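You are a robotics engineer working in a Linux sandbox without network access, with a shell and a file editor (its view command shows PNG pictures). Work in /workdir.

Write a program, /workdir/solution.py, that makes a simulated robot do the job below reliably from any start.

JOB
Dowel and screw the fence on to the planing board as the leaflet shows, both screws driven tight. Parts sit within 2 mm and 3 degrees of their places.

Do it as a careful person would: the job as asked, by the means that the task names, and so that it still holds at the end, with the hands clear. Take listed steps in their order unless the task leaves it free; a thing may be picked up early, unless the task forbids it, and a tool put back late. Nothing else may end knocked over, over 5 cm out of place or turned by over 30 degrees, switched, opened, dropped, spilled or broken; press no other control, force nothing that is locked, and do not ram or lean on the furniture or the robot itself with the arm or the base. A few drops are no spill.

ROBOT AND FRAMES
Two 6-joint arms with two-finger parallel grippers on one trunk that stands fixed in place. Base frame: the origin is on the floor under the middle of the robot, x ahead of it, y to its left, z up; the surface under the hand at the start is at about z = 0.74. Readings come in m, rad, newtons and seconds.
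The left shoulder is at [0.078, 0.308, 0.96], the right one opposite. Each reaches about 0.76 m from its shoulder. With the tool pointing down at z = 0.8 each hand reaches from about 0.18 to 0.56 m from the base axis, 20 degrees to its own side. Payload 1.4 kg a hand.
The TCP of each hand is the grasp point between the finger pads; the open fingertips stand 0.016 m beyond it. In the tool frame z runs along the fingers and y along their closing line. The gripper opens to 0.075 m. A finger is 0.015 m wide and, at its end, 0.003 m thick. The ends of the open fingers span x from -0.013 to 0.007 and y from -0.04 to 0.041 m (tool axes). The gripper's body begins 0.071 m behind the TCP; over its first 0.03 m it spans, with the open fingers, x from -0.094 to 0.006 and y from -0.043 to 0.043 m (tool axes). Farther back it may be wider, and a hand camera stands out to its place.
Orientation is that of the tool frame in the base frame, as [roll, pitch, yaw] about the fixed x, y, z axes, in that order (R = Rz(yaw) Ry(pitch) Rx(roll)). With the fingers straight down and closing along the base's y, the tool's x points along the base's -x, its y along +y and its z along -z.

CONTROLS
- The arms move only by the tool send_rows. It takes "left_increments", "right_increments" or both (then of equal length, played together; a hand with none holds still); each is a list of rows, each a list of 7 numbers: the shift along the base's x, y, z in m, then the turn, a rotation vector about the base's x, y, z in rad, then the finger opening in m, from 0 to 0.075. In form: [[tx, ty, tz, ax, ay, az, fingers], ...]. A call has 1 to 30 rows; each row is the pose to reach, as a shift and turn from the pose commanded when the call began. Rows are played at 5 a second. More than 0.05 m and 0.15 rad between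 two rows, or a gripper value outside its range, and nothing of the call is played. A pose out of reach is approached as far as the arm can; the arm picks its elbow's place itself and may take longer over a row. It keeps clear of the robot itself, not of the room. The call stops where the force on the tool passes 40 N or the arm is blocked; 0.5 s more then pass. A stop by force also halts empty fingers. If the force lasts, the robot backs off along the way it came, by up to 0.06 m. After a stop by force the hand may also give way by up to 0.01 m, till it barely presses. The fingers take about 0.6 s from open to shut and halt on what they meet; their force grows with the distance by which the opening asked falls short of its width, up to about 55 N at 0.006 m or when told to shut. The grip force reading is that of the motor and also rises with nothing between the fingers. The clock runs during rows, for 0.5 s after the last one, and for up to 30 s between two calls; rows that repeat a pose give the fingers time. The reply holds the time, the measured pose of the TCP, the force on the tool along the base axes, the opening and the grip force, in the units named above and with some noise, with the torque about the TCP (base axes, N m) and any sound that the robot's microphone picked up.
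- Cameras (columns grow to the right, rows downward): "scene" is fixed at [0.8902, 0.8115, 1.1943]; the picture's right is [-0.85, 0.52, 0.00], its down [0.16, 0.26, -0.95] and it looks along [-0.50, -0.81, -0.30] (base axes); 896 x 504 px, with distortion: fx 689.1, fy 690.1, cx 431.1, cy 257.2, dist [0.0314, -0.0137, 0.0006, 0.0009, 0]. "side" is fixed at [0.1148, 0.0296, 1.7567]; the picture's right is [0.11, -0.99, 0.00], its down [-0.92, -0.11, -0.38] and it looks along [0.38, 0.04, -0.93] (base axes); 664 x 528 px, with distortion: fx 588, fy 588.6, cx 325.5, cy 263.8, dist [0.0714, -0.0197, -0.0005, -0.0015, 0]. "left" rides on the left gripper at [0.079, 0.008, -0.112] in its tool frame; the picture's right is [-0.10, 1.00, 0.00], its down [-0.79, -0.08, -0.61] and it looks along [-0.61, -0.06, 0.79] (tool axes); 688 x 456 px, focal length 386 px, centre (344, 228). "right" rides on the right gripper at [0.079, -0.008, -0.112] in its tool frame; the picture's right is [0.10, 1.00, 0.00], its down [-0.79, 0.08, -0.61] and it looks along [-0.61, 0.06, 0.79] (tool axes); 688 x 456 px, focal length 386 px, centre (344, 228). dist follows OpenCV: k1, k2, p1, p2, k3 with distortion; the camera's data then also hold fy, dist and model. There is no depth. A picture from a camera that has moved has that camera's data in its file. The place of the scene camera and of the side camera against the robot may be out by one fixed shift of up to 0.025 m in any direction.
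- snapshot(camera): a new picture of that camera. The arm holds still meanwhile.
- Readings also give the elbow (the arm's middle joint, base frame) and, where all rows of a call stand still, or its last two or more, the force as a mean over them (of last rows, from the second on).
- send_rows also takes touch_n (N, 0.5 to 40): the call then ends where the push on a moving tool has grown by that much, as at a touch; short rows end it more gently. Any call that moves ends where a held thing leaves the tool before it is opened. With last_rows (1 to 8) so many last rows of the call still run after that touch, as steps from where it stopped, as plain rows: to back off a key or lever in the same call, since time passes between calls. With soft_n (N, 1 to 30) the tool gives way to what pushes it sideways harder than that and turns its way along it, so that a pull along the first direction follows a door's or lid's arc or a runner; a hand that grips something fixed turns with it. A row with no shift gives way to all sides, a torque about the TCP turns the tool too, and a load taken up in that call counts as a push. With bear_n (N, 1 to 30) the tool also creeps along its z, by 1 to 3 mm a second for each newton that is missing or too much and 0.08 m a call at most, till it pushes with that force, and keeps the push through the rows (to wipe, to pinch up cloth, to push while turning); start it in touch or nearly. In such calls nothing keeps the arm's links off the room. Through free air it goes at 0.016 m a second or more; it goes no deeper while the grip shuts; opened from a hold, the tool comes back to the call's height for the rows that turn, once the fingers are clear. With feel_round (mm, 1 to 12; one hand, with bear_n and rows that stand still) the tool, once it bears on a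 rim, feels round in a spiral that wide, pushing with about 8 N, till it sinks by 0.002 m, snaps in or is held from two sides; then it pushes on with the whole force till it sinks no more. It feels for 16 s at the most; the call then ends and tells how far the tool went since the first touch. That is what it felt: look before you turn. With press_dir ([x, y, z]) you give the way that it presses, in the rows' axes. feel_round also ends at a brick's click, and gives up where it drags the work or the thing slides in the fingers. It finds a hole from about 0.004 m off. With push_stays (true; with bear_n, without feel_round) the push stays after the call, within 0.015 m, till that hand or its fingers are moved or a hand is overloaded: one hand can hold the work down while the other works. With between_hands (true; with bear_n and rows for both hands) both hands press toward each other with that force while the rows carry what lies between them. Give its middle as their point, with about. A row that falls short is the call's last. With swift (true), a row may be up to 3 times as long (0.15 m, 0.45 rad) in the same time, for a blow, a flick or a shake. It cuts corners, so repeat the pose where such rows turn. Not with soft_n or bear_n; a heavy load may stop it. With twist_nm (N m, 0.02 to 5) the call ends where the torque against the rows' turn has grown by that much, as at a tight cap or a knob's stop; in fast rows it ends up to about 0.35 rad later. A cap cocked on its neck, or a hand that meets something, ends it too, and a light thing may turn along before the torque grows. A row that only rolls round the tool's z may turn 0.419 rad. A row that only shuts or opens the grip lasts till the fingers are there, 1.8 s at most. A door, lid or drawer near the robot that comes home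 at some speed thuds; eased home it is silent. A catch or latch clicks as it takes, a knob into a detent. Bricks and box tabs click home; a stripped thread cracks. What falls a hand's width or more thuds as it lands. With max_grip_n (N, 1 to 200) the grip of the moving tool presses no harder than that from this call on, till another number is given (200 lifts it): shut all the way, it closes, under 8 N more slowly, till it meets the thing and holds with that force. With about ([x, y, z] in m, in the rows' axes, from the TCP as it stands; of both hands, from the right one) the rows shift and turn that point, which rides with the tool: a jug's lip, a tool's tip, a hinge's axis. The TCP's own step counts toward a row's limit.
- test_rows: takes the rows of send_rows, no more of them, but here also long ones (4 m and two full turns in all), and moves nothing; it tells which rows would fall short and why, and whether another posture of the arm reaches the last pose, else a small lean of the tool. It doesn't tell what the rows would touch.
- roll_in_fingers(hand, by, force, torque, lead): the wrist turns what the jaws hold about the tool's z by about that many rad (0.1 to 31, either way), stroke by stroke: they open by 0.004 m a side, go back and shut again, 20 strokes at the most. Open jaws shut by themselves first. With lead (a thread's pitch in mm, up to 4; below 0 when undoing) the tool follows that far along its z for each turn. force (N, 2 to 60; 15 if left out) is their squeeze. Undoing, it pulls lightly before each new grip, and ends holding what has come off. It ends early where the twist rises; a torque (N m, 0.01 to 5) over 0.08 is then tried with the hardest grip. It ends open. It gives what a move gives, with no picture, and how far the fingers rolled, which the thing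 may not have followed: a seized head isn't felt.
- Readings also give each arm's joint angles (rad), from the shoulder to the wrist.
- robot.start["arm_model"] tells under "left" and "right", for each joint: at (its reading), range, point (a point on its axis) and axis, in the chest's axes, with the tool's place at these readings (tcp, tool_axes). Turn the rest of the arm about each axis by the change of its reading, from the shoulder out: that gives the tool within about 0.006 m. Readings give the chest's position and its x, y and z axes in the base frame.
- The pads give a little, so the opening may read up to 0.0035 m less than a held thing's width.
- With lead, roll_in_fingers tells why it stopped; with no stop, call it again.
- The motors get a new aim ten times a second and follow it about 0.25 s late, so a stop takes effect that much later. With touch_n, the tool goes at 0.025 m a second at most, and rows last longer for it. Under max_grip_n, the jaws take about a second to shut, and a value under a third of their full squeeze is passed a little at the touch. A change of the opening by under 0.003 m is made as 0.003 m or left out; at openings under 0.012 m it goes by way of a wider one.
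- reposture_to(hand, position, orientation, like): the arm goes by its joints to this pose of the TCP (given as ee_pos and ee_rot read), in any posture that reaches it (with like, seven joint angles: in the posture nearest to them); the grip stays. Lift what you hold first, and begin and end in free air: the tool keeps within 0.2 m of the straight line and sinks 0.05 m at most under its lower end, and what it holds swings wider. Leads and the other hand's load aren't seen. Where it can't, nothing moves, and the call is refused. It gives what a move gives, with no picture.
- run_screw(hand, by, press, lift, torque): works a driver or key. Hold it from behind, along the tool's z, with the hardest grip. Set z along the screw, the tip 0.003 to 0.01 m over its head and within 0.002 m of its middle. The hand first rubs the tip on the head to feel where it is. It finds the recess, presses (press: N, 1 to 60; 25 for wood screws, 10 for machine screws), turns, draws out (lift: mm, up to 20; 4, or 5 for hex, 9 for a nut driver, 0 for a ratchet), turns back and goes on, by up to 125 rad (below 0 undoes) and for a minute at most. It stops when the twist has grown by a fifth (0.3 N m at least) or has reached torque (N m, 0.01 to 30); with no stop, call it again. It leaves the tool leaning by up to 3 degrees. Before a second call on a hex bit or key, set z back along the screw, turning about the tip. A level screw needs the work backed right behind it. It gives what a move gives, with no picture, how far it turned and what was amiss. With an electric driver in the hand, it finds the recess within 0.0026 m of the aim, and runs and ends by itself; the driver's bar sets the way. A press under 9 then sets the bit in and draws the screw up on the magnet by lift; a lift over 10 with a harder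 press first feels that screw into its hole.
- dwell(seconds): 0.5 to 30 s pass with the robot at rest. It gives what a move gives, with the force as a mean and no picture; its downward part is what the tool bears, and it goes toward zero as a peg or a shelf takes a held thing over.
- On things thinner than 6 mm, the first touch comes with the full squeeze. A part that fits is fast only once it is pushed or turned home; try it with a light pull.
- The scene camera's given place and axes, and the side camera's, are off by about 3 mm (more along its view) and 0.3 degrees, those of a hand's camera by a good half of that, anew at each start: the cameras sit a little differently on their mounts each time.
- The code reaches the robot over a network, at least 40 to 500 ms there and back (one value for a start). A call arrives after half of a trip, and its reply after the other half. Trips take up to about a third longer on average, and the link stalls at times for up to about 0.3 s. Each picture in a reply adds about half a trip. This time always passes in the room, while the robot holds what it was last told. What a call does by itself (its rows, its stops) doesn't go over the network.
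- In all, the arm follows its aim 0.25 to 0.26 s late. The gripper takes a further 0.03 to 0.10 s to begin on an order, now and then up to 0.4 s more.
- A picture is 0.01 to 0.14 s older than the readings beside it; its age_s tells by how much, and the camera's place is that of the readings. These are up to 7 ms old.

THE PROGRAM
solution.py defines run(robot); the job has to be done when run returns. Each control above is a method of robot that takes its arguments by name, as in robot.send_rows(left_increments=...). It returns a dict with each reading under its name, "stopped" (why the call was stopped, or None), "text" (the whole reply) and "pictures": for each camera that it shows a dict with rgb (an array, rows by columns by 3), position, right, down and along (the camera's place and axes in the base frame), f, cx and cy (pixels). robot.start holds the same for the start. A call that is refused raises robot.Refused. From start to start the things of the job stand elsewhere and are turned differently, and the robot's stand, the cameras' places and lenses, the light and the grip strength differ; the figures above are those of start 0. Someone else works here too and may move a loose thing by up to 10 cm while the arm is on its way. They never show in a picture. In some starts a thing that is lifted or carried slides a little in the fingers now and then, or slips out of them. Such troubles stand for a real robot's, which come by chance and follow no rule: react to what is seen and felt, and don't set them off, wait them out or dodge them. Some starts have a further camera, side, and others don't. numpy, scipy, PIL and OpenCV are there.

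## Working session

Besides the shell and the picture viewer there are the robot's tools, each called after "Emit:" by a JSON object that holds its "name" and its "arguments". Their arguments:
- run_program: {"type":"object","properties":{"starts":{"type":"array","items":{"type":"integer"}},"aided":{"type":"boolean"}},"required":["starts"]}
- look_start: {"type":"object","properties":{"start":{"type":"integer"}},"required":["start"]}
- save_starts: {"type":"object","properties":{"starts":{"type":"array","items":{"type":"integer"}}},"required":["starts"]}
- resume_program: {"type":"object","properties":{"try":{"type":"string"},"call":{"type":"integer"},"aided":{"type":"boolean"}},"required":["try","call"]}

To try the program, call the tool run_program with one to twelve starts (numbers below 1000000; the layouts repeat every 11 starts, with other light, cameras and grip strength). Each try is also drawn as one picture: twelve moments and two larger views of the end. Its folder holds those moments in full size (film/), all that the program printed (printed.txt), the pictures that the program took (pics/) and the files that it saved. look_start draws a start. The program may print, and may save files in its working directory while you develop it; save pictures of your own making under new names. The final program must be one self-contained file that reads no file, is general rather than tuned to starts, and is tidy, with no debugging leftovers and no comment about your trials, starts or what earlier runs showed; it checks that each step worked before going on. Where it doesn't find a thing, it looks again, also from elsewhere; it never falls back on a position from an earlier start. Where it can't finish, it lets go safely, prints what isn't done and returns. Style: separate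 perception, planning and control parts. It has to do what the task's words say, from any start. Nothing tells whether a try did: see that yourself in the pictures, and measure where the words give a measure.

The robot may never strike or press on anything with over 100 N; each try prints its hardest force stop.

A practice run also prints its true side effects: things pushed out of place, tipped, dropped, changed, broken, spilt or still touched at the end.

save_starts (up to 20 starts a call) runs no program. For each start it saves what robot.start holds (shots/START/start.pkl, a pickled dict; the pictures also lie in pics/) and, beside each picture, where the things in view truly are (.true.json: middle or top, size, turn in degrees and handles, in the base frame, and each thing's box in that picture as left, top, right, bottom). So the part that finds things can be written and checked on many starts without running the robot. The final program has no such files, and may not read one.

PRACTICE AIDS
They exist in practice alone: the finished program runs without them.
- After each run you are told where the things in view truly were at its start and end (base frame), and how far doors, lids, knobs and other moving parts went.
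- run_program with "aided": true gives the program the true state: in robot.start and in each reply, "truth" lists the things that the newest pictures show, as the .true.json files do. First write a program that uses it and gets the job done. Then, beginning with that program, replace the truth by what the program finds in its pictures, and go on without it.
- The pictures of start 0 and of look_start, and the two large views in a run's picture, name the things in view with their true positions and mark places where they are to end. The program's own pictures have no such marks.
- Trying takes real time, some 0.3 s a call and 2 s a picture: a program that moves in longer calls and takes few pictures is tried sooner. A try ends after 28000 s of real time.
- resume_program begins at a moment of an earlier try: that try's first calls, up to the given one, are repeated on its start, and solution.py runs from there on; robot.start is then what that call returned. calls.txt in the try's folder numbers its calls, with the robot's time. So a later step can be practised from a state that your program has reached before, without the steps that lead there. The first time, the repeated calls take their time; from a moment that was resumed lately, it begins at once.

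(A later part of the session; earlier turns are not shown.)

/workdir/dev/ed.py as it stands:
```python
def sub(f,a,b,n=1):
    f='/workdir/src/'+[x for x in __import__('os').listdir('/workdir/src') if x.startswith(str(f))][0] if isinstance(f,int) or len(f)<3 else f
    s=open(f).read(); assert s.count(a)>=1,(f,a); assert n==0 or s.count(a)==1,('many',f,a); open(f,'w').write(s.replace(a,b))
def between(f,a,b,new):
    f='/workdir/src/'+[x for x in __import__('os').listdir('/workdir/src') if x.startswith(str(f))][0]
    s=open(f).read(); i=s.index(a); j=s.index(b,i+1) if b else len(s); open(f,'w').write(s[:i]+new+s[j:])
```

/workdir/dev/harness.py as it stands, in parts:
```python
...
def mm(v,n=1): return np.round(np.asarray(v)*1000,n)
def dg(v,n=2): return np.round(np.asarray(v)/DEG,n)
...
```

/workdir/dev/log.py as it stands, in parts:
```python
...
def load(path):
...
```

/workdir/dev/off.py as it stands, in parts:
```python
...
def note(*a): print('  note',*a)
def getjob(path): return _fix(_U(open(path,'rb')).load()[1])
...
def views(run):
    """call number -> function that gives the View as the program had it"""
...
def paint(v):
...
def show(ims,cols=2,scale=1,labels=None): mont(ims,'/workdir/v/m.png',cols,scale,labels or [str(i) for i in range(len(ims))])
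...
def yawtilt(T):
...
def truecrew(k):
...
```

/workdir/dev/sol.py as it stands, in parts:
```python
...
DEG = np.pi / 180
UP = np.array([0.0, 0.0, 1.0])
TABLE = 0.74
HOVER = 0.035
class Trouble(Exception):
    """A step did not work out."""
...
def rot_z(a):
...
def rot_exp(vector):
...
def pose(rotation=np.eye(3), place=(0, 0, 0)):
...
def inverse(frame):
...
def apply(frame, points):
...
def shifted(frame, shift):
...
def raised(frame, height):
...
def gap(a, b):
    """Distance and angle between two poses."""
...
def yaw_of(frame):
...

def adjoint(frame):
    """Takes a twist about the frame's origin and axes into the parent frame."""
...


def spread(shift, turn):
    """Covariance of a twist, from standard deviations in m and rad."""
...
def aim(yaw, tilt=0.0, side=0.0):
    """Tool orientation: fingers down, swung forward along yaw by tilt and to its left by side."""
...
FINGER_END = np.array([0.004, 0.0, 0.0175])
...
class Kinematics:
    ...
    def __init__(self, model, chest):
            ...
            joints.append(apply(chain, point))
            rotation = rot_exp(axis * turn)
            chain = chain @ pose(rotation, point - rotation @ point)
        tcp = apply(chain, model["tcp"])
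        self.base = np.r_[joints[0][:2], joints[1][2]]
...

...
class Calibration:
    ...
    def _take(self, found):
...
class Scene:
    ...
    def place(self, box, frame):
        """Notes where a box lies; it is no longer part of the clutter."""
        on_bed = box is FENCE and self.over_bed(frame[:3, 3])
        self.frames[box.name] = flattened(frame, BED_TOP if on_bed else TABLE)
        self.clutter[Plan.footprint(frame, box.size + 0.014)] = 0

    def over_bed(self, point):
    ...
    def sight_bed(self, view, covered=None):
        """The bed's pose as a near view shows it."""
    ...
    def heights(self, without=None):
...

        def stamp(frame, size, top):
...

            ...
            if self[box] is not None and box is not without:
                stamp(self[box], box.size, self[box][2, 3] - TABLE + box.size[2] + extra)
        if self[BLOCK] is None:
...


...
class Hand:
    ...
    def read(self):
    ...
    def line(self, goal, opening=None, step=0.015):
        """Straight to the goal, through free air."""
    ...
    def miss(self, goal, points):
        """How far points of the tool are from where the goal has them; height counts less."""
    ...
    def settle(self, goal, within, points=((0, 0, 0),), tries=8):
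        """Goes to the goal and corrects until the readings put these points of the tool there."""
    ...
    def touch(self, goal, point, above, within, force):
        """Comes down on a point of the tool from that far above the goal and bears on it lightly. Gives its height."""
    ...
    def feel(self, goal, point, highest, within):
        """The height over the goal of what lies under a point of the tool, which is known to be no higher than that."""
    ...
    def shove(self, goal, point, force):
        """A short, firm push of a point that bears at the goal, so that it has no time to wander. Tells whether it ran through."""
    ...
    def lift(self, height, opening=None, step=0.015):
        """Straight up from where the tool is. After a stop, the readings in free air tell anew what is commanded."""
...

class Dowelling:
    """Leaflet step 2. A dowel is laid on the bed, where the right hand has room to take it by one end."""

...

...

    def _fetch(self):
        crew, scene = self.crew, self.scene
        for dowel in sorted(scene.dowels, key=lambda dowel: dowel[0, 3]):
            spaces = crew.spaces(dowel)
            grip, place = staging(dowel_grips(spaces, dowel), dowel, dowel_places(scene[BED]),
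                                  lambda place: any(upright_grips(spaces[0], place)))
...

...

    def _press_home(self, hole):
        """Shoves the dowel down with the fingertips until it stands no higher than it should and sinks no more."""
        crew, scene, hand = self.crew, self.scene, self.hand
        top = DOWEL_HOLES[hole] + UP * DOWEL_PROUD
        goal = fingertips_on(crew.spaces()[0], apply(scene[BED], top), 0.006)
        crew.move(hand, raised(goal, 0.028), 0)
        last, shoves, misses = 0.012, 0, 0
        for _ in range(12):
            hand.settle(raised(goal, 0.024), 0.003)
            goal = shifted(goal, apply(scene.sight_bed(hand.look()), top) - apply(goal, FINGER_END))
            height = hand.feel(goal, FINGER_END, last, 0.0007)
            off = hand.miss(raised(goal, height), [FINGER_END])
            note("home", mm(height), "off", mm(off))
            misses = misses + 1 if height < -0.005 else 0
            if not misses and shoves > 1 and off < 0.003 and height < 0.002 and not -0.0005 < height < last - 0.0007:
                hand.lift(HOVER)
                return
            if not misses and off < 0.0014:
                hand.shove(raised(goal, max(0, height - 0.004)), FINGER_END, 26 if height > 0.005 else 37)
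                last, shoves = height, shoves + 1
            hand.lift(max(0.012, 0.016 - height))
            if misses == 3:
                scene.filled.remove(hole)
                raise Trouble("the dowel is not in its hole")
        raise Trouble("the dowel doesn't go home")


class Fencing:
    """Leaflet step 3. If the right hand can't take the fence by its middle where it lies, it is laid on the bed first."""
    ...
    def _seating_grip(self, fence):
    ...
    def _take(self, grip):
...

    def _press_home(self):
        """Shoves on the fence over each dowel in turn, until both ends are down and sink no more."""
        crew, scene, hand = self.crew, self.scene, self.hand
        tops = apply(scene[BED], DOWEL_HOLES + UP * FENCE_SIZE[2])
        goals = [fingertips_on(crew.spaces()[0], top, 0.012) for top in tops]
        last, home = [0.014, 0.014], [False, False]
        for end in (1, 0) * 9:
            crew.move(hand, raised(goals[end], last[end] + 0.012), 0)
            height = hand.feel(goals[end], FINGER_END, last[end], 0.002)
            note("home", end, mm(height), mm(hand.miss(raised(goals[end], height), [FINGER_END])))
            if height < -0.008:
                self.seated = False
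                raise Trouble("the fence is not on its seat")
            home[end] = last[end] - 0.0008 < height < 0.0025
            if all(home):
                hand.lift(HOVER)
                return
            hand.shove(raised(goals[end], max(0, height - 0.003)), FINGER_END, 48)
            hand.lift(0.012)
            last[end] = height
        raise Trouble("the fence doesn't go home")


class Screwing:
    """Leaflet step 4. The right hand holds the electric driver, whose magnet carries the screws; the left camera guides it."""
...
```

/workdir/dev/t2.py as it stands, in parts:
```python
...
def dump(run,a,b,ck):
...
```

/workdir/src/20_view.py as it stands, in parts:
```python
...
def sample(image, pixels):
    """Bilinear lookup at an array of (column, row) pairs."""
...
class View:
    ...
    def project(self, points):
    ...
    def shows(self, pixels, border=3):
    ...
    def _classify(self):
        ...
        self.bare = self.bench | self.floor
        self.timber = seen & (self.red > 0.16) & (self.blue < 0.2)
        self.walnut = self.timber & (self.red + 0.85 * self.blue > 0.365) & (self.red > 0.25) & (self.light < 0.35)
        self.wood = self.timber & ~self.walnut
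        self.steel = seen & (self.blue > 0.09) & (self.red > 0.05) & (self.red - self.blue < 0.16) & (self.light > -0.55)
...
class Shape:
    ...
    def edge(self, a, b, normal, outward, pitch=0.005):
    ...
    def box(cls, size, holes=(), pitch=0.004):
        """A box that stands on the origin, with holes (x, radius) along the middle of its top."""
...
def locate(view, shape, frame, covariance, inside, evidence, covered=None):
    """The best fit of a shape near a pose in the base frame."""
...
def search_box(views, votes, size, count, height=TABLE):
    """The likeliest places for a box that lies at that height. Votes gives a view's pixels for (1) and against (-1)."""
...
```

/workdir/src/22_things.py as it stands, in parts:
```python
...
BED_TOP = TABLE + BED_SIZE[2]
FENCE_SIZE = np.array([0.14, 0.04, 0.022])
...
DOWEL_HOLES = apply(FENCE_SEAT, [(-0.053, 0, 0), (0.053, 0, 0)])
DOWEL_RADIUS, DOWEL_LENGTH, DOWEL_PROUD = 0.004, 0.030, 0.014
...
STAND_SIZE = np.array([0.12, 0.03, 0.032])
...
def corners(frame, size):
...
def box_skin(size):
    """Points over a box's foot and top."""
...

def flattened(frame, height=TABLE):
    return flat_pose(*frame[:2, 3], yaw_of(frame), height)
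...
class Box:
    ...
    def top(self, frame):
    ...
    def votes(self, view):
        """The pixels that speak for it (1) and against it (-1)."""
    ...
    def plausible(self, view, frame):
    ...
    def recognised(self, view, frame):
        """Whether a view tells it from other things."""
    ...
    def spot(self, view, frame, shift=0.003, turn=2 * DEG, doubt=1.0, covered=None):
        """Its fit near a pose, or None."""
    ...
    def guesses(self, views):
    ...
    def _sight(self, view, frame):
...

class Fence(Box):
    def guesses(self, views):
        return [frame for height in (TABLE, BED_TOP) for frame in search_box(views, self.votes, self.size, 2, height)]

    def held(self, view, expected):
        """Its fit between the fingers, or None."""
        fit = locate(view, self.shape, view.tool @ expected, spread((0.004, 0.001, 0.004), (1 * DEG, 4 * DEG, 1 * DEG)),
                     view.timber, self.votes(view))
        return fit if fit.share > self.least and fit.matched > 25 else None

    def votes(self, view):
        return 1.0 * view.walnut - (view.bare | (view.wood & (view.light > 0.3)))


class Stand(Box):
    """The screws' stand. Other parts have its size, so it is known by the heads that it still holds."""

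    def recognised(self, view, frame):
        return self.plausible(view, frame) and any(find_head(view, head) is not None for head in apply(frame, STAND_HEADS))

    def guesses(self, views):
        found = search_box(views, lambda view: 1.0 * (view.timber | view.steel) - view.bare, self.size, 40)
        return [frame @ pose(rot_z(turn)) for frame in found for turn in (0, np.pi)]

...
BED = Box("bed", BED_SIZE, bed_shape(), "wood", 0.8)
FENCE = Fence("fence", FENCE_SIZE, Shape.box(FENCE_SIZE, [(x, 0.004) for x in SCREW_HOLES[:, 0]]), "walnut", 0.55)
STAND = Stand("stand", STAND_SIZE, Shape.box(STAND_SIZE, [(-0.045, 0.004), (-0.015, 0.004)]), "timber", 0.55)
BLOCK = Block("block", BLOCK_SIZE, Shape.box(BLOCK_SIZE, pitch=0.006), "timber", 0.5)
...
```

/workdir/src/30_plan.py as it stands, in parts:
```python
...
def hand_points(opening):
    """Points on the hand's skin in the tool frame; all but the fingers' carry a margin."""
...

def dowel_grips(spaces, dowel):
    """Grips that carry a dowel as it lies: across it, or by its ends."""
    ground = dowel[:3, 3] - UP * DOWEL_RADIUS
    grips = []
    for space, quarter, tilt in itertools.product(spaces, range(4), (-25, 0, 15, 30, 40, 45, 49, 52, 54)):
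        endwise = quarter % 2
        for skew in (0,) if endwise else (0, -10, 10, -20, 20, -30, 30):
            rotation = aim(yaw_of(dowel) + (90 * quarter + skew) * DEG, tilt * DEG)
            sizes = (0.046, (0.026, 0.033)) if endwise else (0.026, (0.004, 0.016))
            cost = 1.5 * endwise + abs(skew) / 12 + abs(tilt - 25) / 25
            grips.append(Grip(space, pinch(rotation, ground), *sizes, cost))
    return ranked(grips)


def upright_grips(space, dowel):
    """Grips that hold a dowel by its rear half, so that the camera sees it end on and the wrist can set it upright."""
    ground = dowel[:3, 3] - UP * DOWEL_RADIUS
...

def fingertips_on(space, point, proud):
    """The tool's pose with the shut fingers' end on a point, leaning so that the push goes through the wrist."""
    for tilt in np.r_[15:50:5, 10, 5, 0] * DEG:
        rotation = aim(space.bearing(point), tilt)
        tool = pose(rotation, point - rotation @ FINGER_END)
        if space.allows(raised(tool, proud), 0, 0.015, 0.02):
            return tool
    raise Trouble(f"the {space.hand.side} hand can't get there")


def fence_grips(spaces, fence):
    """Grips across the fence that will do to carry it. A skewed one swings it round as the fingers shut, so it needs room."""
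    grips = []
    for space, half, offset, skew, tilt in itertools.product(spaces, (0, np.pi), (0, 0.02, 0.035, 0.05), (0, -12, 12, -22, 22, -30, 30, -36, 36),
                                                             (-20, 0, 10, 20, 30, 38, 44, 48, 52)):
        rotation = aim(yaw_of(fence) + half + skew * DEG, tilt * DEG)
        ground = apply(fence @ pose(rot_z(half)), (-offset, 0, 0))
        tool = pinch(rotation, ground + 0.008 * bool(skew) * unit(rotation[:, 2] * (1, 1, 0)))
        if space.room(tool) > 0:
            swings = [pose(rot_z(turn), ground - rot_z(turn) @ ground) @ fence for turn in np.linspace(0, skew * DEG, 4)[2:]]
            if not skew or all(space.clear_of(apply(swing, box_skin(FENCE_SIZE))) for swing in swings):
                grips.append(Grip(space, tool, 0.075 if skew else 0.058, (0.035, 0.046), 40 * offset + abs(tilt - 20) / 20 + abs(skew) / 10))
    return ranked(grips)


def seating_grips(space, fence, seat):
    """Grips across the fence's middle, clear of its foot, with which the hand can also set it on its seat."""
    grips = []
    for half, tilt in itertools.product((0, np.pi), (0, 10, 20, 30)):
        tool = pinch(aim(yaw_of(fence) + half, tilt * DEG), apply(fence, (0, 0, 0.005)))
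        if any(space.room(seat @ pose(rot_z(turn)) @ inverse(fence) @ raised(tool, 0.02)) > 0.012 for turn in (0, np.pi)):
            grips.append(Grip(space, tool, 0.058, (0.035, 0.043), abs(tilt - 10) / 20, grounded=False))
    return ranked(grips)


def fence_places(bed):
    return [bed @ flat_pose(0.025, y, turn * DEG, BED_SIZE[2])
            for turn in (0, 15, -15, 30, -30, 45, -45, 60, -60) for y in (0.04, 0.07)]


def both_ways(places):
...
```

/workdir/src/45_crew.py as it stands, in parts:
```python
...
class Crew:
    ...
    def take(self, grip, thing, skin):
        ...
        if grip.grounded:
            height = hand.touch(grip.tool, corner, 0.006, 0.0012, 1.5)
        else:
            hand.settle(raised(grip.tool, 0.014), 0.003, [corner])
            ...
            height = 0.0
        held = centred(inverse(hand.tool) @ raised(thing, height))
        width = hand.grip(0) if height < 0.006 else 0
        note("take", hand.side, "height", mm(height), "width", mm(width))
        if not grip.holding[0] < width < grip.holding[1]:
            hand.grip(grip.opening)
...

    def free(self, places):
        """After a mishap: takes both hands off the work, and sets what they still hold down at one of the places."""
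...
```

View /workdir/v/m.png

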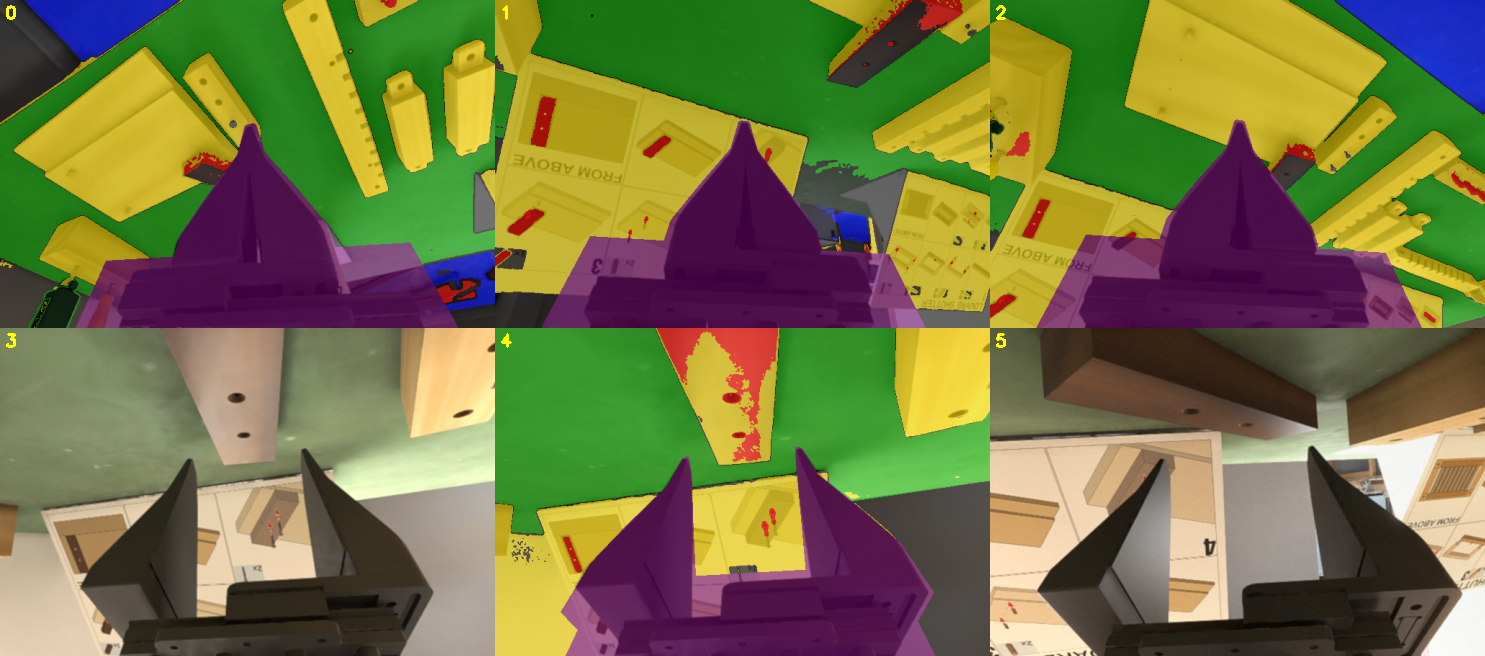

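```bash
cd /workdir; cat > dev/t6.py <<'E'
import sys; sys.path.insert(0,'/workdir/dev')
exec(open('/workdir/dev/off.py').read())
rows=[]
for run in sorted(glob.glob('runs/050_*')):
    V=views(run); job=getjob(run+'/findingtheparts.pkl'); S=job.crew.scene; cal=job.crew.calibration
    lim=[int(l.split()[0]) for l in open(run+'/notes.txt') if ' fence ' in l and 'sightings' not in l]
    lim=lim[0] if lim else 9999
    for n in sorted(V):
        if n<5 or n>lim or (n>30 and n%3 and n<lim-40): continue
        v=V[n](cal=cal)
        for name,P in (('fence',apply(S[FENCE],np.mgrid[-.42:.42:12j,-.3:.3:4j,1:1:1j].reshape(3,-1).T*FENCE_SIZE)),('bed',BED.top(S[BED])),('stand',apply(S[STAND],np.mgrid[-.45:0:8j,-.35:.35:2j,1:1:1j].reshape(3,-1).T*STAND_SIZE))):
            px=v.project(P); ok=v.shows(px)&(apply(inverse(v.camera),P)[:,2]>.03)
            if name=='fence' and 'start19' in run and n>30: continue
            for p in px[ok]: rows.append((name,run[-2:],n,*[float(sample(im,p[None])[0]) for im in (v.red,v.blue,v.light)]))
pickle.dump(rows,open('/tmp/rows.pkl','wb'))
E
python3 dev/t6.py; python3 - <<'E'
import pickle,numpy as np,cv2
rows=pickle.load(open('/tmp/rows.pkl','rb'))
im=np.full((700,1400,3),255,np.uint8)
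col={'fence':(0,0,255),'bed':(0,170,170),'stand':(255,120,0)}
for g in np.arange(-.2,1.01,.1):
    x=int((g+.2)*580); cv2.line(im,(x,0),(x,700),(220,220,220)); cv2.putText(im,f'{g:.1f}',(x,690),0,.4,(0,0,0))
    cv2.line(im,(700+x,0),(700+x,700),(220,220,220)); cv2.putText(im,f'{g:.1f}',(700+x,690),0,.4,(0,0,0))
for g in np.arange(-.5,.51,.1):
    y=int(350-g*650); cv2.line(im,(0,y),(700,y),(220,220,220)); cv2.putText(im,f'b{g:.1f}',(0,y),0,.4,(0,0,0))
for g in np.arange(-1.5,1.5,.25):
    y=int(350-g*230); cv2.line(im,(700,y),(1400,y),(220,220,220)); cv2.putText(im,f'l{g:.2f}',(700,y),0,.4,(0,0,0))
for nm in ('bed','stand','fence'):
  for n,r,k,R,B,L in rows:
    if n==nm:
        cv2.circle(im,(int((R+.2)*580),int(350-B*650)),1,col[n],-1); cv2.circle(im,(700+int((R+.2)*580),int(350-L*230)),1,col[n],-1)
cv2.imwrite('/workdir/v/m.png',im)
E
```

```text
(no output)
```

View /workdir/v/m.png

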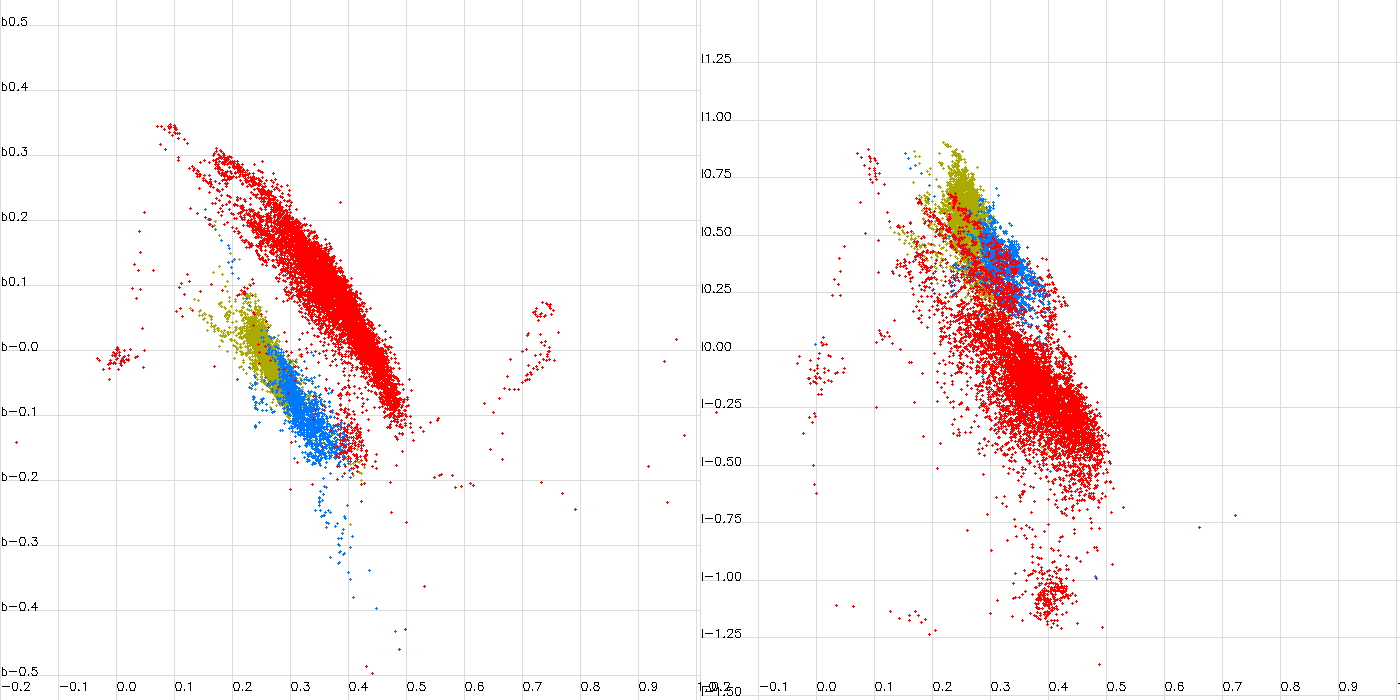

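```bash
cd /workdir; python3 - <<'E'
exec(open('/workdir/dev/ed.py').read())
sub(20,'''        self.timber = seen & (self.red > 0.16) & (self.blue < 0.2)
        self.walnut = self.timber & (self.red + 0.85 * self.blue > 0.365) & (self.red > 0.25) & (self.light < 0.35)
''','''        self.walnut = seen & (self.red + 0.85 * self.blue > 0.355) & (self.red > 0.19) & (self.blue < 0.31)
        self.walnut &= (self.red > 0.27) | (self.light > -0.35)  # Its sheen is greyish, but not dark.
        self.timber = self.walnut | (seen & (self.red > 0.16) & (self.blue < 0.2))
''')
E
python3 - <<'E'
import sys; sys.path.insert(0,'/workdir/dev')
exec(open('/workdir/dev/off.py').read())
V=views('runs/050_start18')
ims=[paint(V[k]()) for k in (491,494,496)]
V=views('runs/050_start15'); v=V[511](); ims+=[paint(v)]
for r in (12,16,17,20,21):
    V=views(f'runs/050_start{r}'); ims+=[paint(V[28]())]
show(ims,3,.66)
E
```

```text
(no output)
```

View /workdir/v/m.png

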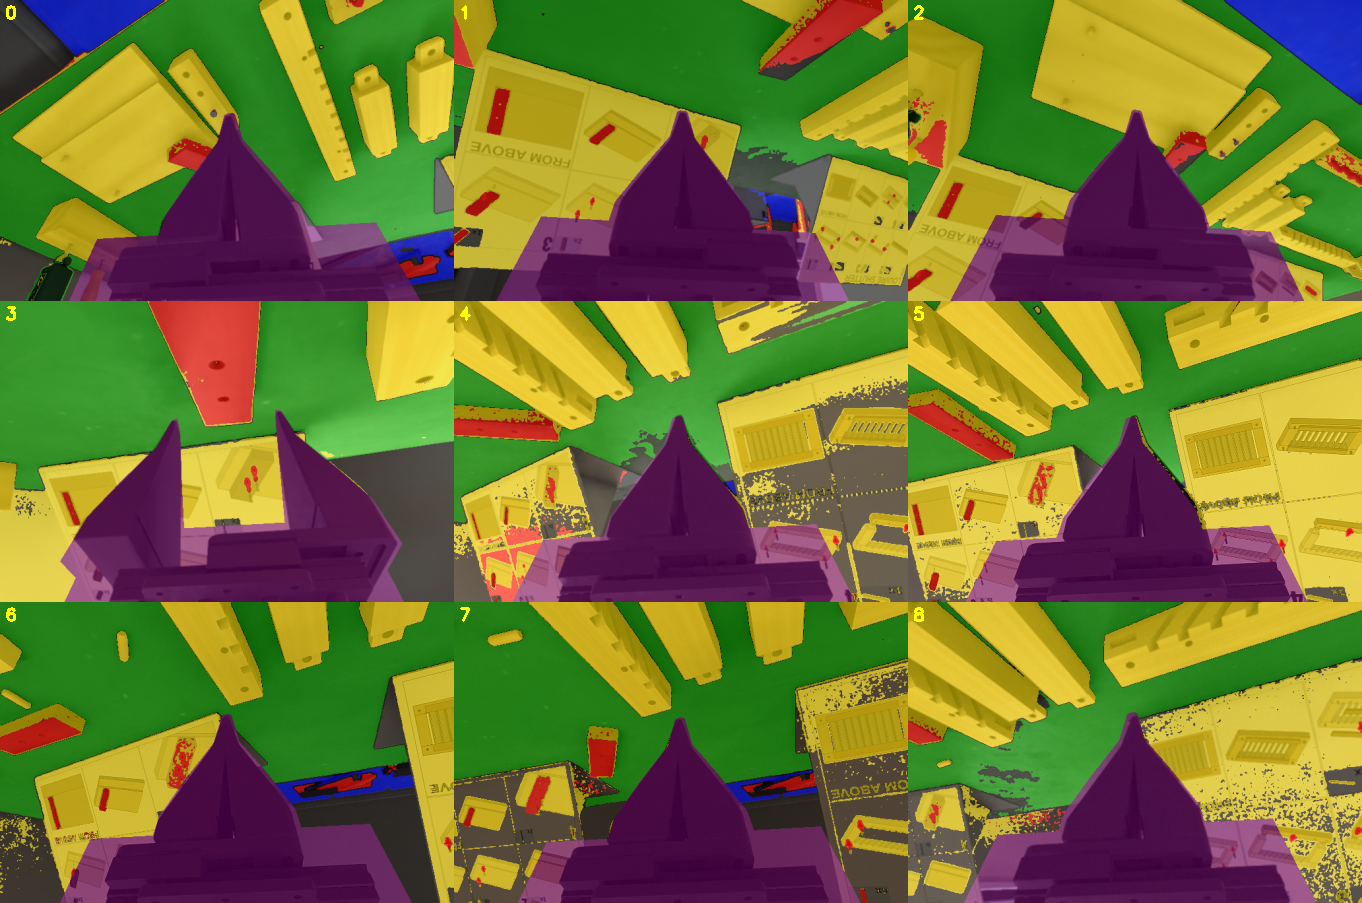

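```bash
cd /workdir; cat > dev/t7.py <<'E'
import sys; sys.path.insert(0,'/workdir/dev')
exec(open('/workdir/dev/off.py').read())
for run in sorted(glob.glob('runs/050_*')):
    V=views(run); job=getjob(run+'/findingtheparts.pkl'); cal=job.crew.calibration
    k=int(run.split('start')[1])%11; T=truecrew(k).scene[BLOCK]
    vs=[V[n](cal=cal) for n in sorted(V) if 5<=n<=30]
    out=[]
    for i,frame in enumerate(BLOCK.guesses(vs)):
        shown=[v for v in vs if BLOCK.recognised(v,frame)]
        for v in sorted(shown,key=lambda v:-BLOCK._sight(v,frame))[:2]:
            f=BLOCK.spot(v,frame,.006,4*DEG,2.0)
            if f: out.append((i,vs.index(v),f.matched,f.expected,round(f.score),*mm(f.world[:2,3]-T[:2,3],0).tolist()))
    print(run[-2:],mm(T[:2,3],0),mm(BLOCK.guesses(vs)[0][:2,3]-T[:2,3],0),sorted(out,key=lambda o:-o[4])[:5])
E
python3 dev/t7.py
```

```text
11 [ 610. -370.] [-10.   0.] [(0, 1, 68, 93, 50, -0.0, 2.0), (2, 1, 68, 93, 50, -0.0, 2.0), (1, 1, 47, 83, 27, -28.0, 1.0)]
12 [ 610. -370.] [2. 0.] [(0, 1, 66, 90, 48, -8.0, 3.0), (1, 1, 66, 90, 48, -8.0, 4.0), (2, 7, 73, 110, 48, 8.0, -16.0), (4, 1, 41, 61, 28, -73.0, 3.0), (3, 1, 44, 72, 27, -43.0, 3.0)]
14 [ 660. -370.] [-8.  3.] [(0, 0, 71, 99, 51, -2.0, 2.0), (2, 0, 71, 99, 51, -2.0, 2.0), (1, 1, 61, 99, 38, -8.0, 3.0), (2, 2, 60, 99, 36, -4.0, 3.0), (0, 2, 57, 99, 33, -3.0, 3.0)]
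15 [ 610. -370.] [-5.  0.] [(0, 1, 66, 91, 48, -11.0, 1.0), (1, 1, 66, 91, 48, -11.0, 1.0), (2, 1, 66, 91, 48, -11.0, 1.0), (3, 4, 55, 106, 29, -67.0, 1.0)]
16 [ 610. -370.] [ 2. -5.] [(0, 0, 64, 86, 48, -3.0, -5.0), (0, 1, 66, 90, 48, -2.0, -4.0), (1, 1, 66, 90, 48, -2.0, -4.0), (2, 1, 66, 90, 48, -2.0, -4.0), (2, 0, 64, 86, 48, -3.0, -5.0)]
17 [ 610. -220.] [ 2. -6.] [(1, 1, 102, 124, 84, -2.0, -2.0), (2, 1, 102, 124, 84, -2.0, -2.0), (0, 1, 101, 124, 82, -2.0, -2.0), (0, 2, 83, 107, 64, -1.0, -3.0), (2, 2, 71, 113, 45, 5.0, -3.0)]
18 [ 660. -320.] [ 7. -1.] [(1, 1, 92, 110, 77, -5.0, -0.0), (0, 1, 91, 110, 75, -4.0, -0.0), (2, 1, 90, 110, 74, -5.0, -0.0), (0, 2, 49, 76, 32, -2.0, -1.0)]
19 [ 610. -320.] [0. 0.] [(0, 0, 88, 92, 84, -6.0, -1.0), (1, 0, 88, 92, 84, -6.0, -1.0), (0, 1, 91, 114, 73, -6.0, -0.0), (2, 1, 68, 118, 39, 5.0, 1.0), (4, 1, 49, 71, 34, -97.0, 0.0)]
20 [ 610. -270.] [ 5. -7.] [(2, 2, 89, 102, 78, 0.0, -4.0), (0, 1, 94, 115, 77, -1.0, -4.0), (1, 1, 94, 115, 77, -1.0, -4.0), (2, 1, 94, 115, 77, -1.0, -4.0), (0, 2, 87, 102, 74, 0.0, -5.0)]
21 [ 610. -420.] [  7. -10.] [(0, 6, 93, 101, 86, -11.0, -9.0), (1, 0, 71, 99, 51, -9.0, -8.0), (2, 6, 69, 103, 46, 13.0, -12.0), (0, 2, 56, 79, 40, -7.0, -9.0), (1, 1, 56, 81, 39, -8.0, -8.0)]
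24 [ 660. -320.] [2. 8.] [(0, 1, 93, 102, 85, 4.0, 6.0), (2, 1, 93, 102, 85, 4.0, 6.0), (1, 1, 69, 102, 47, -2.0, 6.0), (0, 2, 55, 78, 39, 7.0, 5.0), (1, 0, 48, 85, 27, -24.0, 4.0)]
```

```bash
cd /workdir; python3 - <<'E'
exec(open('/workdir/dev/ed.py').read())
# ---- geometry
sub('00','''def adjoint(frame):''','''def turn_about(point, rotation):
    """The motion that turns things about a point."""
    return pose(rotation, point - rotation @ point)


def adjoint(frame):''')
sub(10,'''            rotation = rot_exp(axis * turn)
            chain = chain @ pose(rotation, point - rotation @ point)
''','''            chain = chain @ turn_about(point, rot_exp(axis * turn))
''')
# ---- fence perception
sub(22,'''class Fence(Box):
    def guesses(self, views):
        return [frame for height in (TABLE, BED_TOP) for frame in search_box(views, self.votes, self.size, 2, height)]
''','''class Fence(Box):
    """It lies on the bench or on the bed; after a fall it may also be propped up on an edge."""

    def guesses(self, views):
        return [frame for height in (TABLE, BED_TOP) for frame in search_box(views, self.votes, self.size, 2, height)]

    def spot(self, view, frame, shift=0.003, turn=2 * DEG, doubt=1.0, covered=None):
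        level = super().spot(view, frame, shift, turn, doubt, covered)
        if level and level.share > 0.85:
            return level
        fits = [level] if level else []
        lever = adjoint(inverse(view.tool) @ frame @ pose(place=UP * self.size[2] / 2))
        loose = lever @ spread(shift + 0.003, (10 * DEG, 6 * DEG, turn + 2 * DEG)) @ lever.T
        for tip in [np.eye(3)] + [rot(sign * angle * DEG) for rot, angle in ((rot_y, 15), (rot_x, 30)) for sign in (-1, 1)]:
            fit = locate(view, self.shape, frame @ turn_about(UP * self.size[2] / 2, tip), loose, view.timber, self.votes(view))
            if fit.share > 0.72 and fit.matched > 45 and self.plausible(view, fit.world) and self._at_rest(fit.world):
                fit.score *= 0.85
                fits.append(fit)
        return max(fits, key=lambda fit: fit.score, default=None)

    def _at_rest(self, frame):
        return frame[2, 2] > 0.6 and TABLE - 0.006 < corners(frame, self.size)[:, 2].min() < BED_TOP + 0.02
''')
sub(22,'''def flattened(frame, height=TABLE):''','''def outside_box(frame, size, points):
    """How far the nearest of the points is outside a box; below zero if it is inside."""
    return np.max(np.abs(apply(inverse(frame), points) - UP * size[2] / 2) - size / 2, 1).min()


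def flattened(frame, height=TABLE):''')
sub(24,'''        on_bed = box is FENCE and self.over_bed(frame[:3, 3])
        self.frames[box.name] = flattened(frame, BED_TOP if on_bed else TABLE)
''','''        level = flattened(frame, BED_TOP if box is FENCE and self.over_bed(frame[:3, 3]) else TABLE)
        propped = box is FENCE and np.any(np.greater(gap(frame, level), (0.007, 5 * DEG)))
        self.frames[box.name] = frame if propped else level
''')
sub(24,'''                stamp(self[box], box.size, self[box][2, 3] - TABLE + box.size[2] + extra)''','''                stamp(self[box], box.size, corners(self[box], box.size)[:, 2].max() - TABLE + extra)''')
# ---- planning
between(30,'def dowel_grips(','def upright_grips(','''def dowel_grips(spaces, dowel):
    """Grips that carry a dowel as it lies: across it, or by its ends. Leaning to one side lets the hand reach farther."""
    grips = []
    for space, quarter, tilt in itertools.product(spaces, range(4), (-25, 0, 15, 30, 40, 45, 49, 52, 54)):
        endwise = quarter % 2
        opening, holding = (0.046, (0.026, 0.033)) if endwise else (0.026, (0.004, 0.016))
        ways = [(0, 0, 0)] if endwise else itertools.product((0, -10, 10, -20, 20, -30, 30), (0, -12, 12, -20, 20), (0, 0.007))
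        for skew, side, offset in ways:
            rotation = aim(yaw_of(dowel) + (90 * quarter + skew) * DEG, tilt * DEG, side * DEG)
            ground = apply(dowel @ pose(rot_z(quarter * np.pi / 2)), (-offset, 0, abs(rotation[2, 1]) * opening / 2 - DOWEL_RADIUS))
            cost = 1.5 * endwise + abs(skew) / 12 + abs(side) / 9 + 100 * offset + abs(tilt - 25) / 25
            grips.append(Grip(space, pinch(rotation, ground), opening, holding, cost))
    return ranked(grips)


''')
between(30,'def fingertips_on(','def fence_places(','''def fingertips_on(space, point, proud):
    """The tool's pose with the shut fingers' end on a point, leaning so that the push goes through the wrist."""
    for turn, tilt in itertools.product(np.array([0, -20, 20, -45, 45]) * DEG, np.r_[15:50:5, 10, 5, 0] * DEG):
        rotation = aim(space.bearing(point) + turn, tilt)
        tool = pose(rotation, point - rotation @ FINGER_END)
        if space.allows(raised(tool, proud), 0, 0.015, 0.02):
            return tool
    raise Trouble(f"the {space.hand.side} hand can't get there")


def swings_clear(space, fence, pivot, angle):
    """Whether the fence has room to swing about a point."""
    return all(space.clear_of(apply(turn_about(pivot, rot_z(turn)) @ fence, box_skin(FENCE_SIZE)))
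               for turn in np.linspace(0, angle, 4)[2:])


def fence_grips(spaces, fence):
    """Grips across the fence that will do to carry it. A skewed one swings it round as the fingers shut, so it needs room."""
    level, grips = fence[2, 2] > 0.999, []
    for half, offset, skew in itertools.product((0, np.pi), (0, 0.02, 0.035, 0.05, -0.02, -0.035), (0, -12, 12, -22, 22, -30, 30)):
        frame = fence @ pose(rot_z(half)) @ pose(place=(-offset, 0, 0))
        if skew and not (level and swings_clear(spaces[0], fence, frame[:3, 3], skew * DEG)):
            continue
        for space, tilt, height, opening in itertools.product(spaces, (-20, 0, 10, 20, 30, 38, 44, 48, 52, 56), (0, 0.007),
                                                              (0.075,) if skew else (0.058, 0.05)):
            tool = frame @ pinch(aim(skew * DEG, tilt * DEG), np.array([0.008 * bool(skew), 0, height]))
            cost = 40 * abs(offset) + abs(tilt - 20) / 20 + abs(skew) / 10 + 100 * height + 0.6 * (opening < 0.055)
            if space.room(tool) > 0:
                grips.append(Grip(space, tool, opening, (0.035, 0.046), cost, grounded=level and not height))
    return ranked(grips)


def seating_grips(space, fence, seat):
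    """Grips across the fence's middle, clear of its foot, with which the hand can also set it on its seat."""
    grips = []
    for half, tilt in itertools.product((0, np.pi), (0, 10, 20, 30)):
        tool = fence @ pinch(aim(half, tilt * DEG), UP * 0.005)
        if any(space.room(seat @ pose(rot_z(turn)) @ inverse(fence) @ raised(tool, 0.02)) > 0.012 for turn in (0, np.pi)):
            grips.append(Grip(space, tool, 0.058, (0.035, 0.043), abs(tilt - 10) / 20, grounded=False))
    return ranked(grips)


Nudge = collections.namedtuple("Nudge", "hand path outcome")


def fence_nudges(spaces, fence):
    """Pushes with the shut fingers against one end of the fence, which swing it about a point beyond its middle."""
    margin = 0.006
    for end, side, swing in itertools.product((1, -1), (1, -1), (14, 26, 38)):
        pivot, angle = apply(fence, (-end * 0.026, 0, 0)), -end * side * swing * DEG
        if fence[2, 2] < 0.999 or not swings_clear(spaces[0], fence, pivot, angle):
            continue
        turns = [turn_about(pivot, rot_z(turn)) for turn in np.linspace(0, angle, 6)]
        spot, outward = apply(fence, (end * 0.054, side * FENCE_SIZE[1] / 2, 0.009)), side * fence[:3, 1]
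        for tilt, space in itertools.product((25, 35, 42, 48, 53, 57), spaces):
            rotation = aim(space.bearing(spot), tilt * DEG)
            starts = (pinch(rotation, spot + back * outward) for back in np.arange(margin, 0.035, 0.002))
            start = next((tool for tool in starts if outside_box(fence, FENCE_SIZE, apply(tool, hand_points(0))) > margin), None)
            if start is not None:
                contact = apply(start, lowest_corner(rotation)) - margin * outward
                path = [start] + [pinch(rotation, apply(turn, contact)) for turn in turns]
                if all(space.allows(tool, 0, 0.006) for tool in path):
                    yield Nudge(space.hand, path, turns[-1] @ fence)
                    break


''')
# ---- crew
sub(45,'''            height = hand.touch(grip.tool, corner, 0.006, 0.0012, 1.5)
''','''            height = hand.touch(grip.tool, corner, 0.006, 0.0012, 1.5 + 4 * abs(grip.tool[2, 1]))
''')
sub(45,'''        held = centred(inverse(hand.tool) @ raised(thing, height))
        width = hand.grip(0) if height < 0.006 else 0
''','''        width = hand.grip(0) if height < 0.006 else 0
        held = centred(inverse(hand.tool) @ raised(thing, height))
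''')
sub(45,'''    def free(self, places):''','''    def nudge(self, nudge, without):
        hand, start = nudge.hand, nudge.path[0]
        self.park(self.other(hand))
        self.move(hand, raised(start, HOVER), 0, without)
        hand.settle(raised(start, 0.018), 0.002, [FINGER_END])
        hand.settle(start, 0.002, [FINGER_END], tries=3)
        for tool in nudge.path[2:]:
            hand.line(tool, step=0.008)
        hand.line(shifted(nudge.path[-1], start[:3, 3] - nudge.path[1][:3, 3]))
        hand.lift(HOVER)

    def datum(self, hand, goal, aside, depth):
        """How high the fingertips find the bed's top to be, felt beside a goal that is that far above it."""
        beside = shifted(goal, aside * goal[:3, 1] * np.sign(goal[1, 1]) - UP * depth)
        self.move(hand, raised(beside, 0.025), 0)
        height = hand.feel(beside, FINGER_END, 0.003, 0.002)
        note("datum", mm(height))
        hand.lift(depth + 0.02)
        return height

    def free(self, places):''')
# ---- job
between(50,'''    def _press_home(self, hole):
        """Shoves the dowel''','class Fencing:','''    def _press_home(self, hole):
        """Shoves the dowel down with the fingertips, harder if need be, until it stands no higher than it should."""
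        crew, scene, hand = self.crew, self.scene, self.hand
        top = DOWEL_HOLES[hole] + UP * DOWEL_PROUD
        goal = fingertips_on(crew.spaces()[0], apply(scene[BED], top), 0.006)
        datum = crew.datum(hand, goal, 0.02, DOWEL_PROUD)
        pressing, misses = Pressing(0.012), 0
        for _ in range(20):
            hand.settle(raised(goal, 0.024), 0.003)
            goal = shifted(goal, (apply(scene.sight_bed(hand.look()), top) - apply(goal, FINGER_END)) * (1, 1, 0))
            target = raised(goal, datum)
            height = hand.feel(target, FINGER_END, pressing.height, 0.0007)
            off = hand.miss(raised(target, height), [FINGER_END])
            note("home", mm(height), "off", mm(apply(hand.tool, FINGER_END) - apply(target, FINGER_END))[:2], pressing.force)
            misses = misses + 1 if height < -0.005 else 0
            if not misses and off < (0.0014 if pressing.height > 0.009 else 0.002):
                if pressing.home(height):
                    hand.lift(HOVER)
                    return
                hand.shove(raised(target, max(0, height - 0.004)), FINGER_END, 26 if height > 0.009 else pressing.force)
            hand.lift(max(0.012, 0.016 - height))
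            if misses == 3:
                scene.filled.remove(hole)
                raise Trouble("the dowel is not in its hole")
        raise Trouble("the dowel doesn't go home")


''')
sub(50,'''class Dowelling:''','''class Pressing:
    """Keeps track of a part that is shoved home: how high it stood when last felt, and how hard to shove next."""

    HARDEST = 54

    def __init__(self, height, force=38):
        self.height, self.force, self.shoves = height, force, 0

    def home(self, height):
        """Takes in a newly felt height. The part is home when it is down, or nearly so and the hardest shove didn't move it."""
        stalled = self.shoves > 0 and height > self.height - 0.001
        done = self.shoves > 0 and height < (0.002 if stalled and self.force == self.HARDEST else 0.0008)
        self.height, self.shoves = height, self.shoves + 1
        self.force = min(self.HARDEST, self.force + 8 * stalled)
        return done


class Dowelling:''')
sub(50,'''    def _fetch(self):
        crew, scene = self.crew, self.scene
        grip, place = staging(fence_grips(crew.spaces(FENCE), scene[FENCE]), scene[FENCE], fence_places(scene[BED]), self._seating_grip)
        self._take(grip)
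''','''    def _staging(self, fence):
        """The best grip to carry the fence from there to the bed, the place for it, and the cost of that."""
        grip, place = staging(fence_grips(self.crew.spaces(FENCE), fence), fence, fence_places(self.scene[BED]), self._seating_grip)
        return grip, place, grip.rated() if grip else 99

    def _fetch(self):
        """Lays the fence on the bed. If it lies awkwardly, it is first nudged round."""
        crew, scene = self.crew, self.scene
        for nudges_left in (3, 2, 1, 0):
            grip, place, cost = self._staging(scene[FENCE])
            nudges = list(fence_nudges(crew.spaces(FENCE), scene[FENCE])) if nudges_left and cost > 4.5 else []
            costs = [self._staging(nudge.outcome)[2] + 1.2 for nudge in nudges]
            note("fence cost", round(cost, 2), np.round(costs, 1))
            if min(costs, default=cost) >= cost:
                break
            nudge = nudges[np.argmin(costs)]
            before = scene[FENCE]
            crew.sight(nudge.hand, FENCE)
            if gap(before, scene[FENCE])[0] < 0.015:
                correction = scene[FENCE] @ inverse(before)
                crew.nudge(nudge._replace(path=[correction @ tool for tool in nudge.path]), FENCE)
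                scene.place(FENCE, correction @ nudge.outcome)
                crew.sight(nudge.hand, FENCE)
                note("nudged", mm(scene[FENCE][:2, 3] - (correction @ nudge.outcome)[:2, 3]), dg(yaw_of(before)), dg(yaw_of(nudge.outcome)), dg(yaw_of(scene[FENCE])))
        self._take(grip)
''')
between(50,'''    def _press_home(self):
        """Shoves on the fence''','class Screwing:','''    def _press_home(self):
        """Shoves on the fence over each dowel in turn, until both ends are down."""
        crew, scene, hand = self.crew, self.scene, self.hand
        tops = apply(scene[BED], DOWEL_HOLES + UP * FENCE_SIZE[2])
        goals = [fingertips_on(crew.spaces()[0], top, 0.016) for top in tops]
        goals = [raised(goal, crew.datum(hand, goal, 0.045, FENCE_SIZE[2])) for goal in goals]
        ends, home = [Pressing(0.012, 46), Pressing(0.012, 46)], [False, False]
        for end in (1, 0) * 9:
            crew.move(hand, raised(goals[end], ends[end].height + 0.012), 0)
            height = hand.feel(goals[end], FINGER_END, ends[end].height, 0.002)
            note("home", end, mm(height), mm(hand.miss(raised(goals[end], height), [FINGER_END])), ends[end].force)
            if height < -0.008:
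                self.seated = False
                raise Trouble("the fence is not on its seat")
            home[end] = ends[end].home(height)
            if not home[end]:
                hand.shove(raised(goals[end], max(0, height - 0.003)), FINGER_END, ends[end].force)
            hand.lift(HOVER if all(home) else 0.012)
            if all(home):
                return
        raise Trouble("the fence doesn't go home")


''')
E
cat > dev/t8.py <<'E'
import sys; sys.path.insert(0,'/workdir/dev')
exec(open('/workdir/dev/off.py').read())
for run in sorted(glob.glob('runs/050_*'))+['19']:
    job=getjob(run+'/findingtheparts.pkl' if run!='19' else 'runs/050_start19/thefence.pkl'); crew=job.crew; S=crew.scene; t=time.time()
    out=[]
    for d in list(S.dowels):
        sp=crew.spaces(d); g,p=staging(dowel_grips(sp,d),d,dowel_places(S[BED]),lambda place: any(upright_grips(sp[0],place)))
        out.append(g and (g.hand.side[0],round(g.cost,1),round(g.rated(),1),float(dg(np.arcsin(g.tool[2,1]),0))))
    t1=time.time()-t; t=time.time()
    S.dowels=[]; S.filled=[0,1]; F=Fencing(crew); f=S[FENCE]
    g,p,c=F._staging(f); t2=time.time()-t; t=time.time()
    N=list(fence_nudges(crew.spaces(FENCE),f)); cs=[F._staging(n.outcome) for n in N] if c>4.5 else []
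    def desc(g,f):
        if g is None: return None
        L=inverse(f)@g.tool; return (g.hand.side[0],*mm(apply(L,lowest_corner(g.tool[:3,:3]))[[0,2]],0).tolist(),*yawtilt(L).tolist(),g.opening,round(g.rated(),1))
    print(run[-2:],out,round(t1,1),'| fence',F._seating_grip(f) is not None,desc(g,f),round(t2,1),len(N),round(time.time()-t,1))
    if cs:
        for k in np.argsort([c[2] for c in cs])[:2]: print('      ',N[k].hand.side,dg(yaw_of(f),0),dg(yaw_of(N[k].outcome),0),yawtilt(N[k].path[0]),desc(cs[k][0],N[k].outcome))
E
python3 dev/t8.py
```

```text
11 [('r', 1.4, np.float64(2.0), 0.0), ('l', 0.6, np.float64(1.0), 0.0), ('r', 0.9, np.float64(1.7), 0.0)] 0.7 | fence False ('l', 0.0, -0.0, 0.0, 48.0, 0.058, np.float64(2.2)) 0.7 9 0.1
12 [('l', 0.2, np.float64(0.5), 0.0), ('r', 3.2, np.float64(4.2), 20.0)] 0.6 | fence False ('r', -50.0, 7.0, -0.0, 44.0, 0.058, np.float64(4.9)) 0.7 6 4.2
       right 57.0 19.0 [28. 42.] ('l', 0.0, -0.0, 0.0, 48.0, 0.058, np.float64(2.1))
       right 57.0 31.0 [28. 42.] ('r', -20.0, -0.0, -0.0, 44.0, 0.058, np.float64(3.3))
14 [('l', 1.5, np.float64(1.8), 12.0), ('r', 2.8, np.float64(3.9), 20.0)] 0.5 | fence False ('l', -0.0, -0.0, 0.0, 44.0, 0.058, np.float64(3.1)) 0.6 5 0.1
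15 [('r', 0.2, np.float64(0.5), 0.0), ('l', 3.0, np.float64(3.7), 20.0)] 0.5 | fence False ('l', -0.0, -0.0, -0.0, 38.0, 0.058, np.float64(1.4)) 0.7 7 0.1
16 [('r', 0.6, np.float64(1.1), 0.0), ('l', 2.3, np.float64(3.7), 0.0)] 0.5 | fence False ('l', 0.0, -0.0, -0.0, 52.0, 0.058, np.float64(2.2)) 0.7 5 0.1
17 [('l', 0.2, np.float64(0.6), 0.0), ('l', 0.6, np.float64(1.1), 0.0)] 0.5 | fence False ('r', -8.0, -0.0, 150.0, 52.0, 0.075, np.float64(6.4)) 0.7 5 3.4
       left -89.0 -127.0 [-22.  42.] ('r', 20.0, -0.0, 180.0, 52.0, 0.058, np.float64(3.3))
       right -89.0 -63.0 [25. 42.] ('l', -20.0, -0.0, 0.0, 52.0, 0.058, np.float64(3.8))
18 [('l', 0.2, np.float64(0.4), 0.0), ('r', 1.9, np.float64(2.9), 12.0)] 0.5 | fence False ('l', 0.0, 7.0, 0.0, 38.0, 0.058, np.float64(2.8)) 0.7 6 0.1
19 [('l', 0.2, np.float64(0.7), 0.0), ('l', 1.9, np.float64(3.1), 0.0)] 0.5 | fence False ('l', 0.0, -0.0, 0.0, 38.0, 0.058, np.float64(1.7)) 0.7 9 0.1
20 [('l', 1.0, np.float64(2.0), 0.0), ('r', 2.1, np.float64(2.8), 0.0)] 0.5 | fence False None 0.6 2 1.3
       left -38.0 -52.0 [-15.  53.] None
       left -38.0 -64.0 [-15.  53.] None
21 [('r', 0.2, np.float64(1.1), 0.0), ('r', 5.7, np.float64(7.4), -20.0)] 0.5 | fence False ('l', -0.0, -0.0, 0.0, 38.0, 0.058, np.float64(1.4)) 0.6 7 0.1
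24 [('l', 1.7, np.float64(2.6), 0.0), ('r', 0.2, np.float64(0.5), 0.0)] 0.5 | fence False None 0.5 0 0.0
19 [] 0.0 | fence False None 0.7 0 0.1
```

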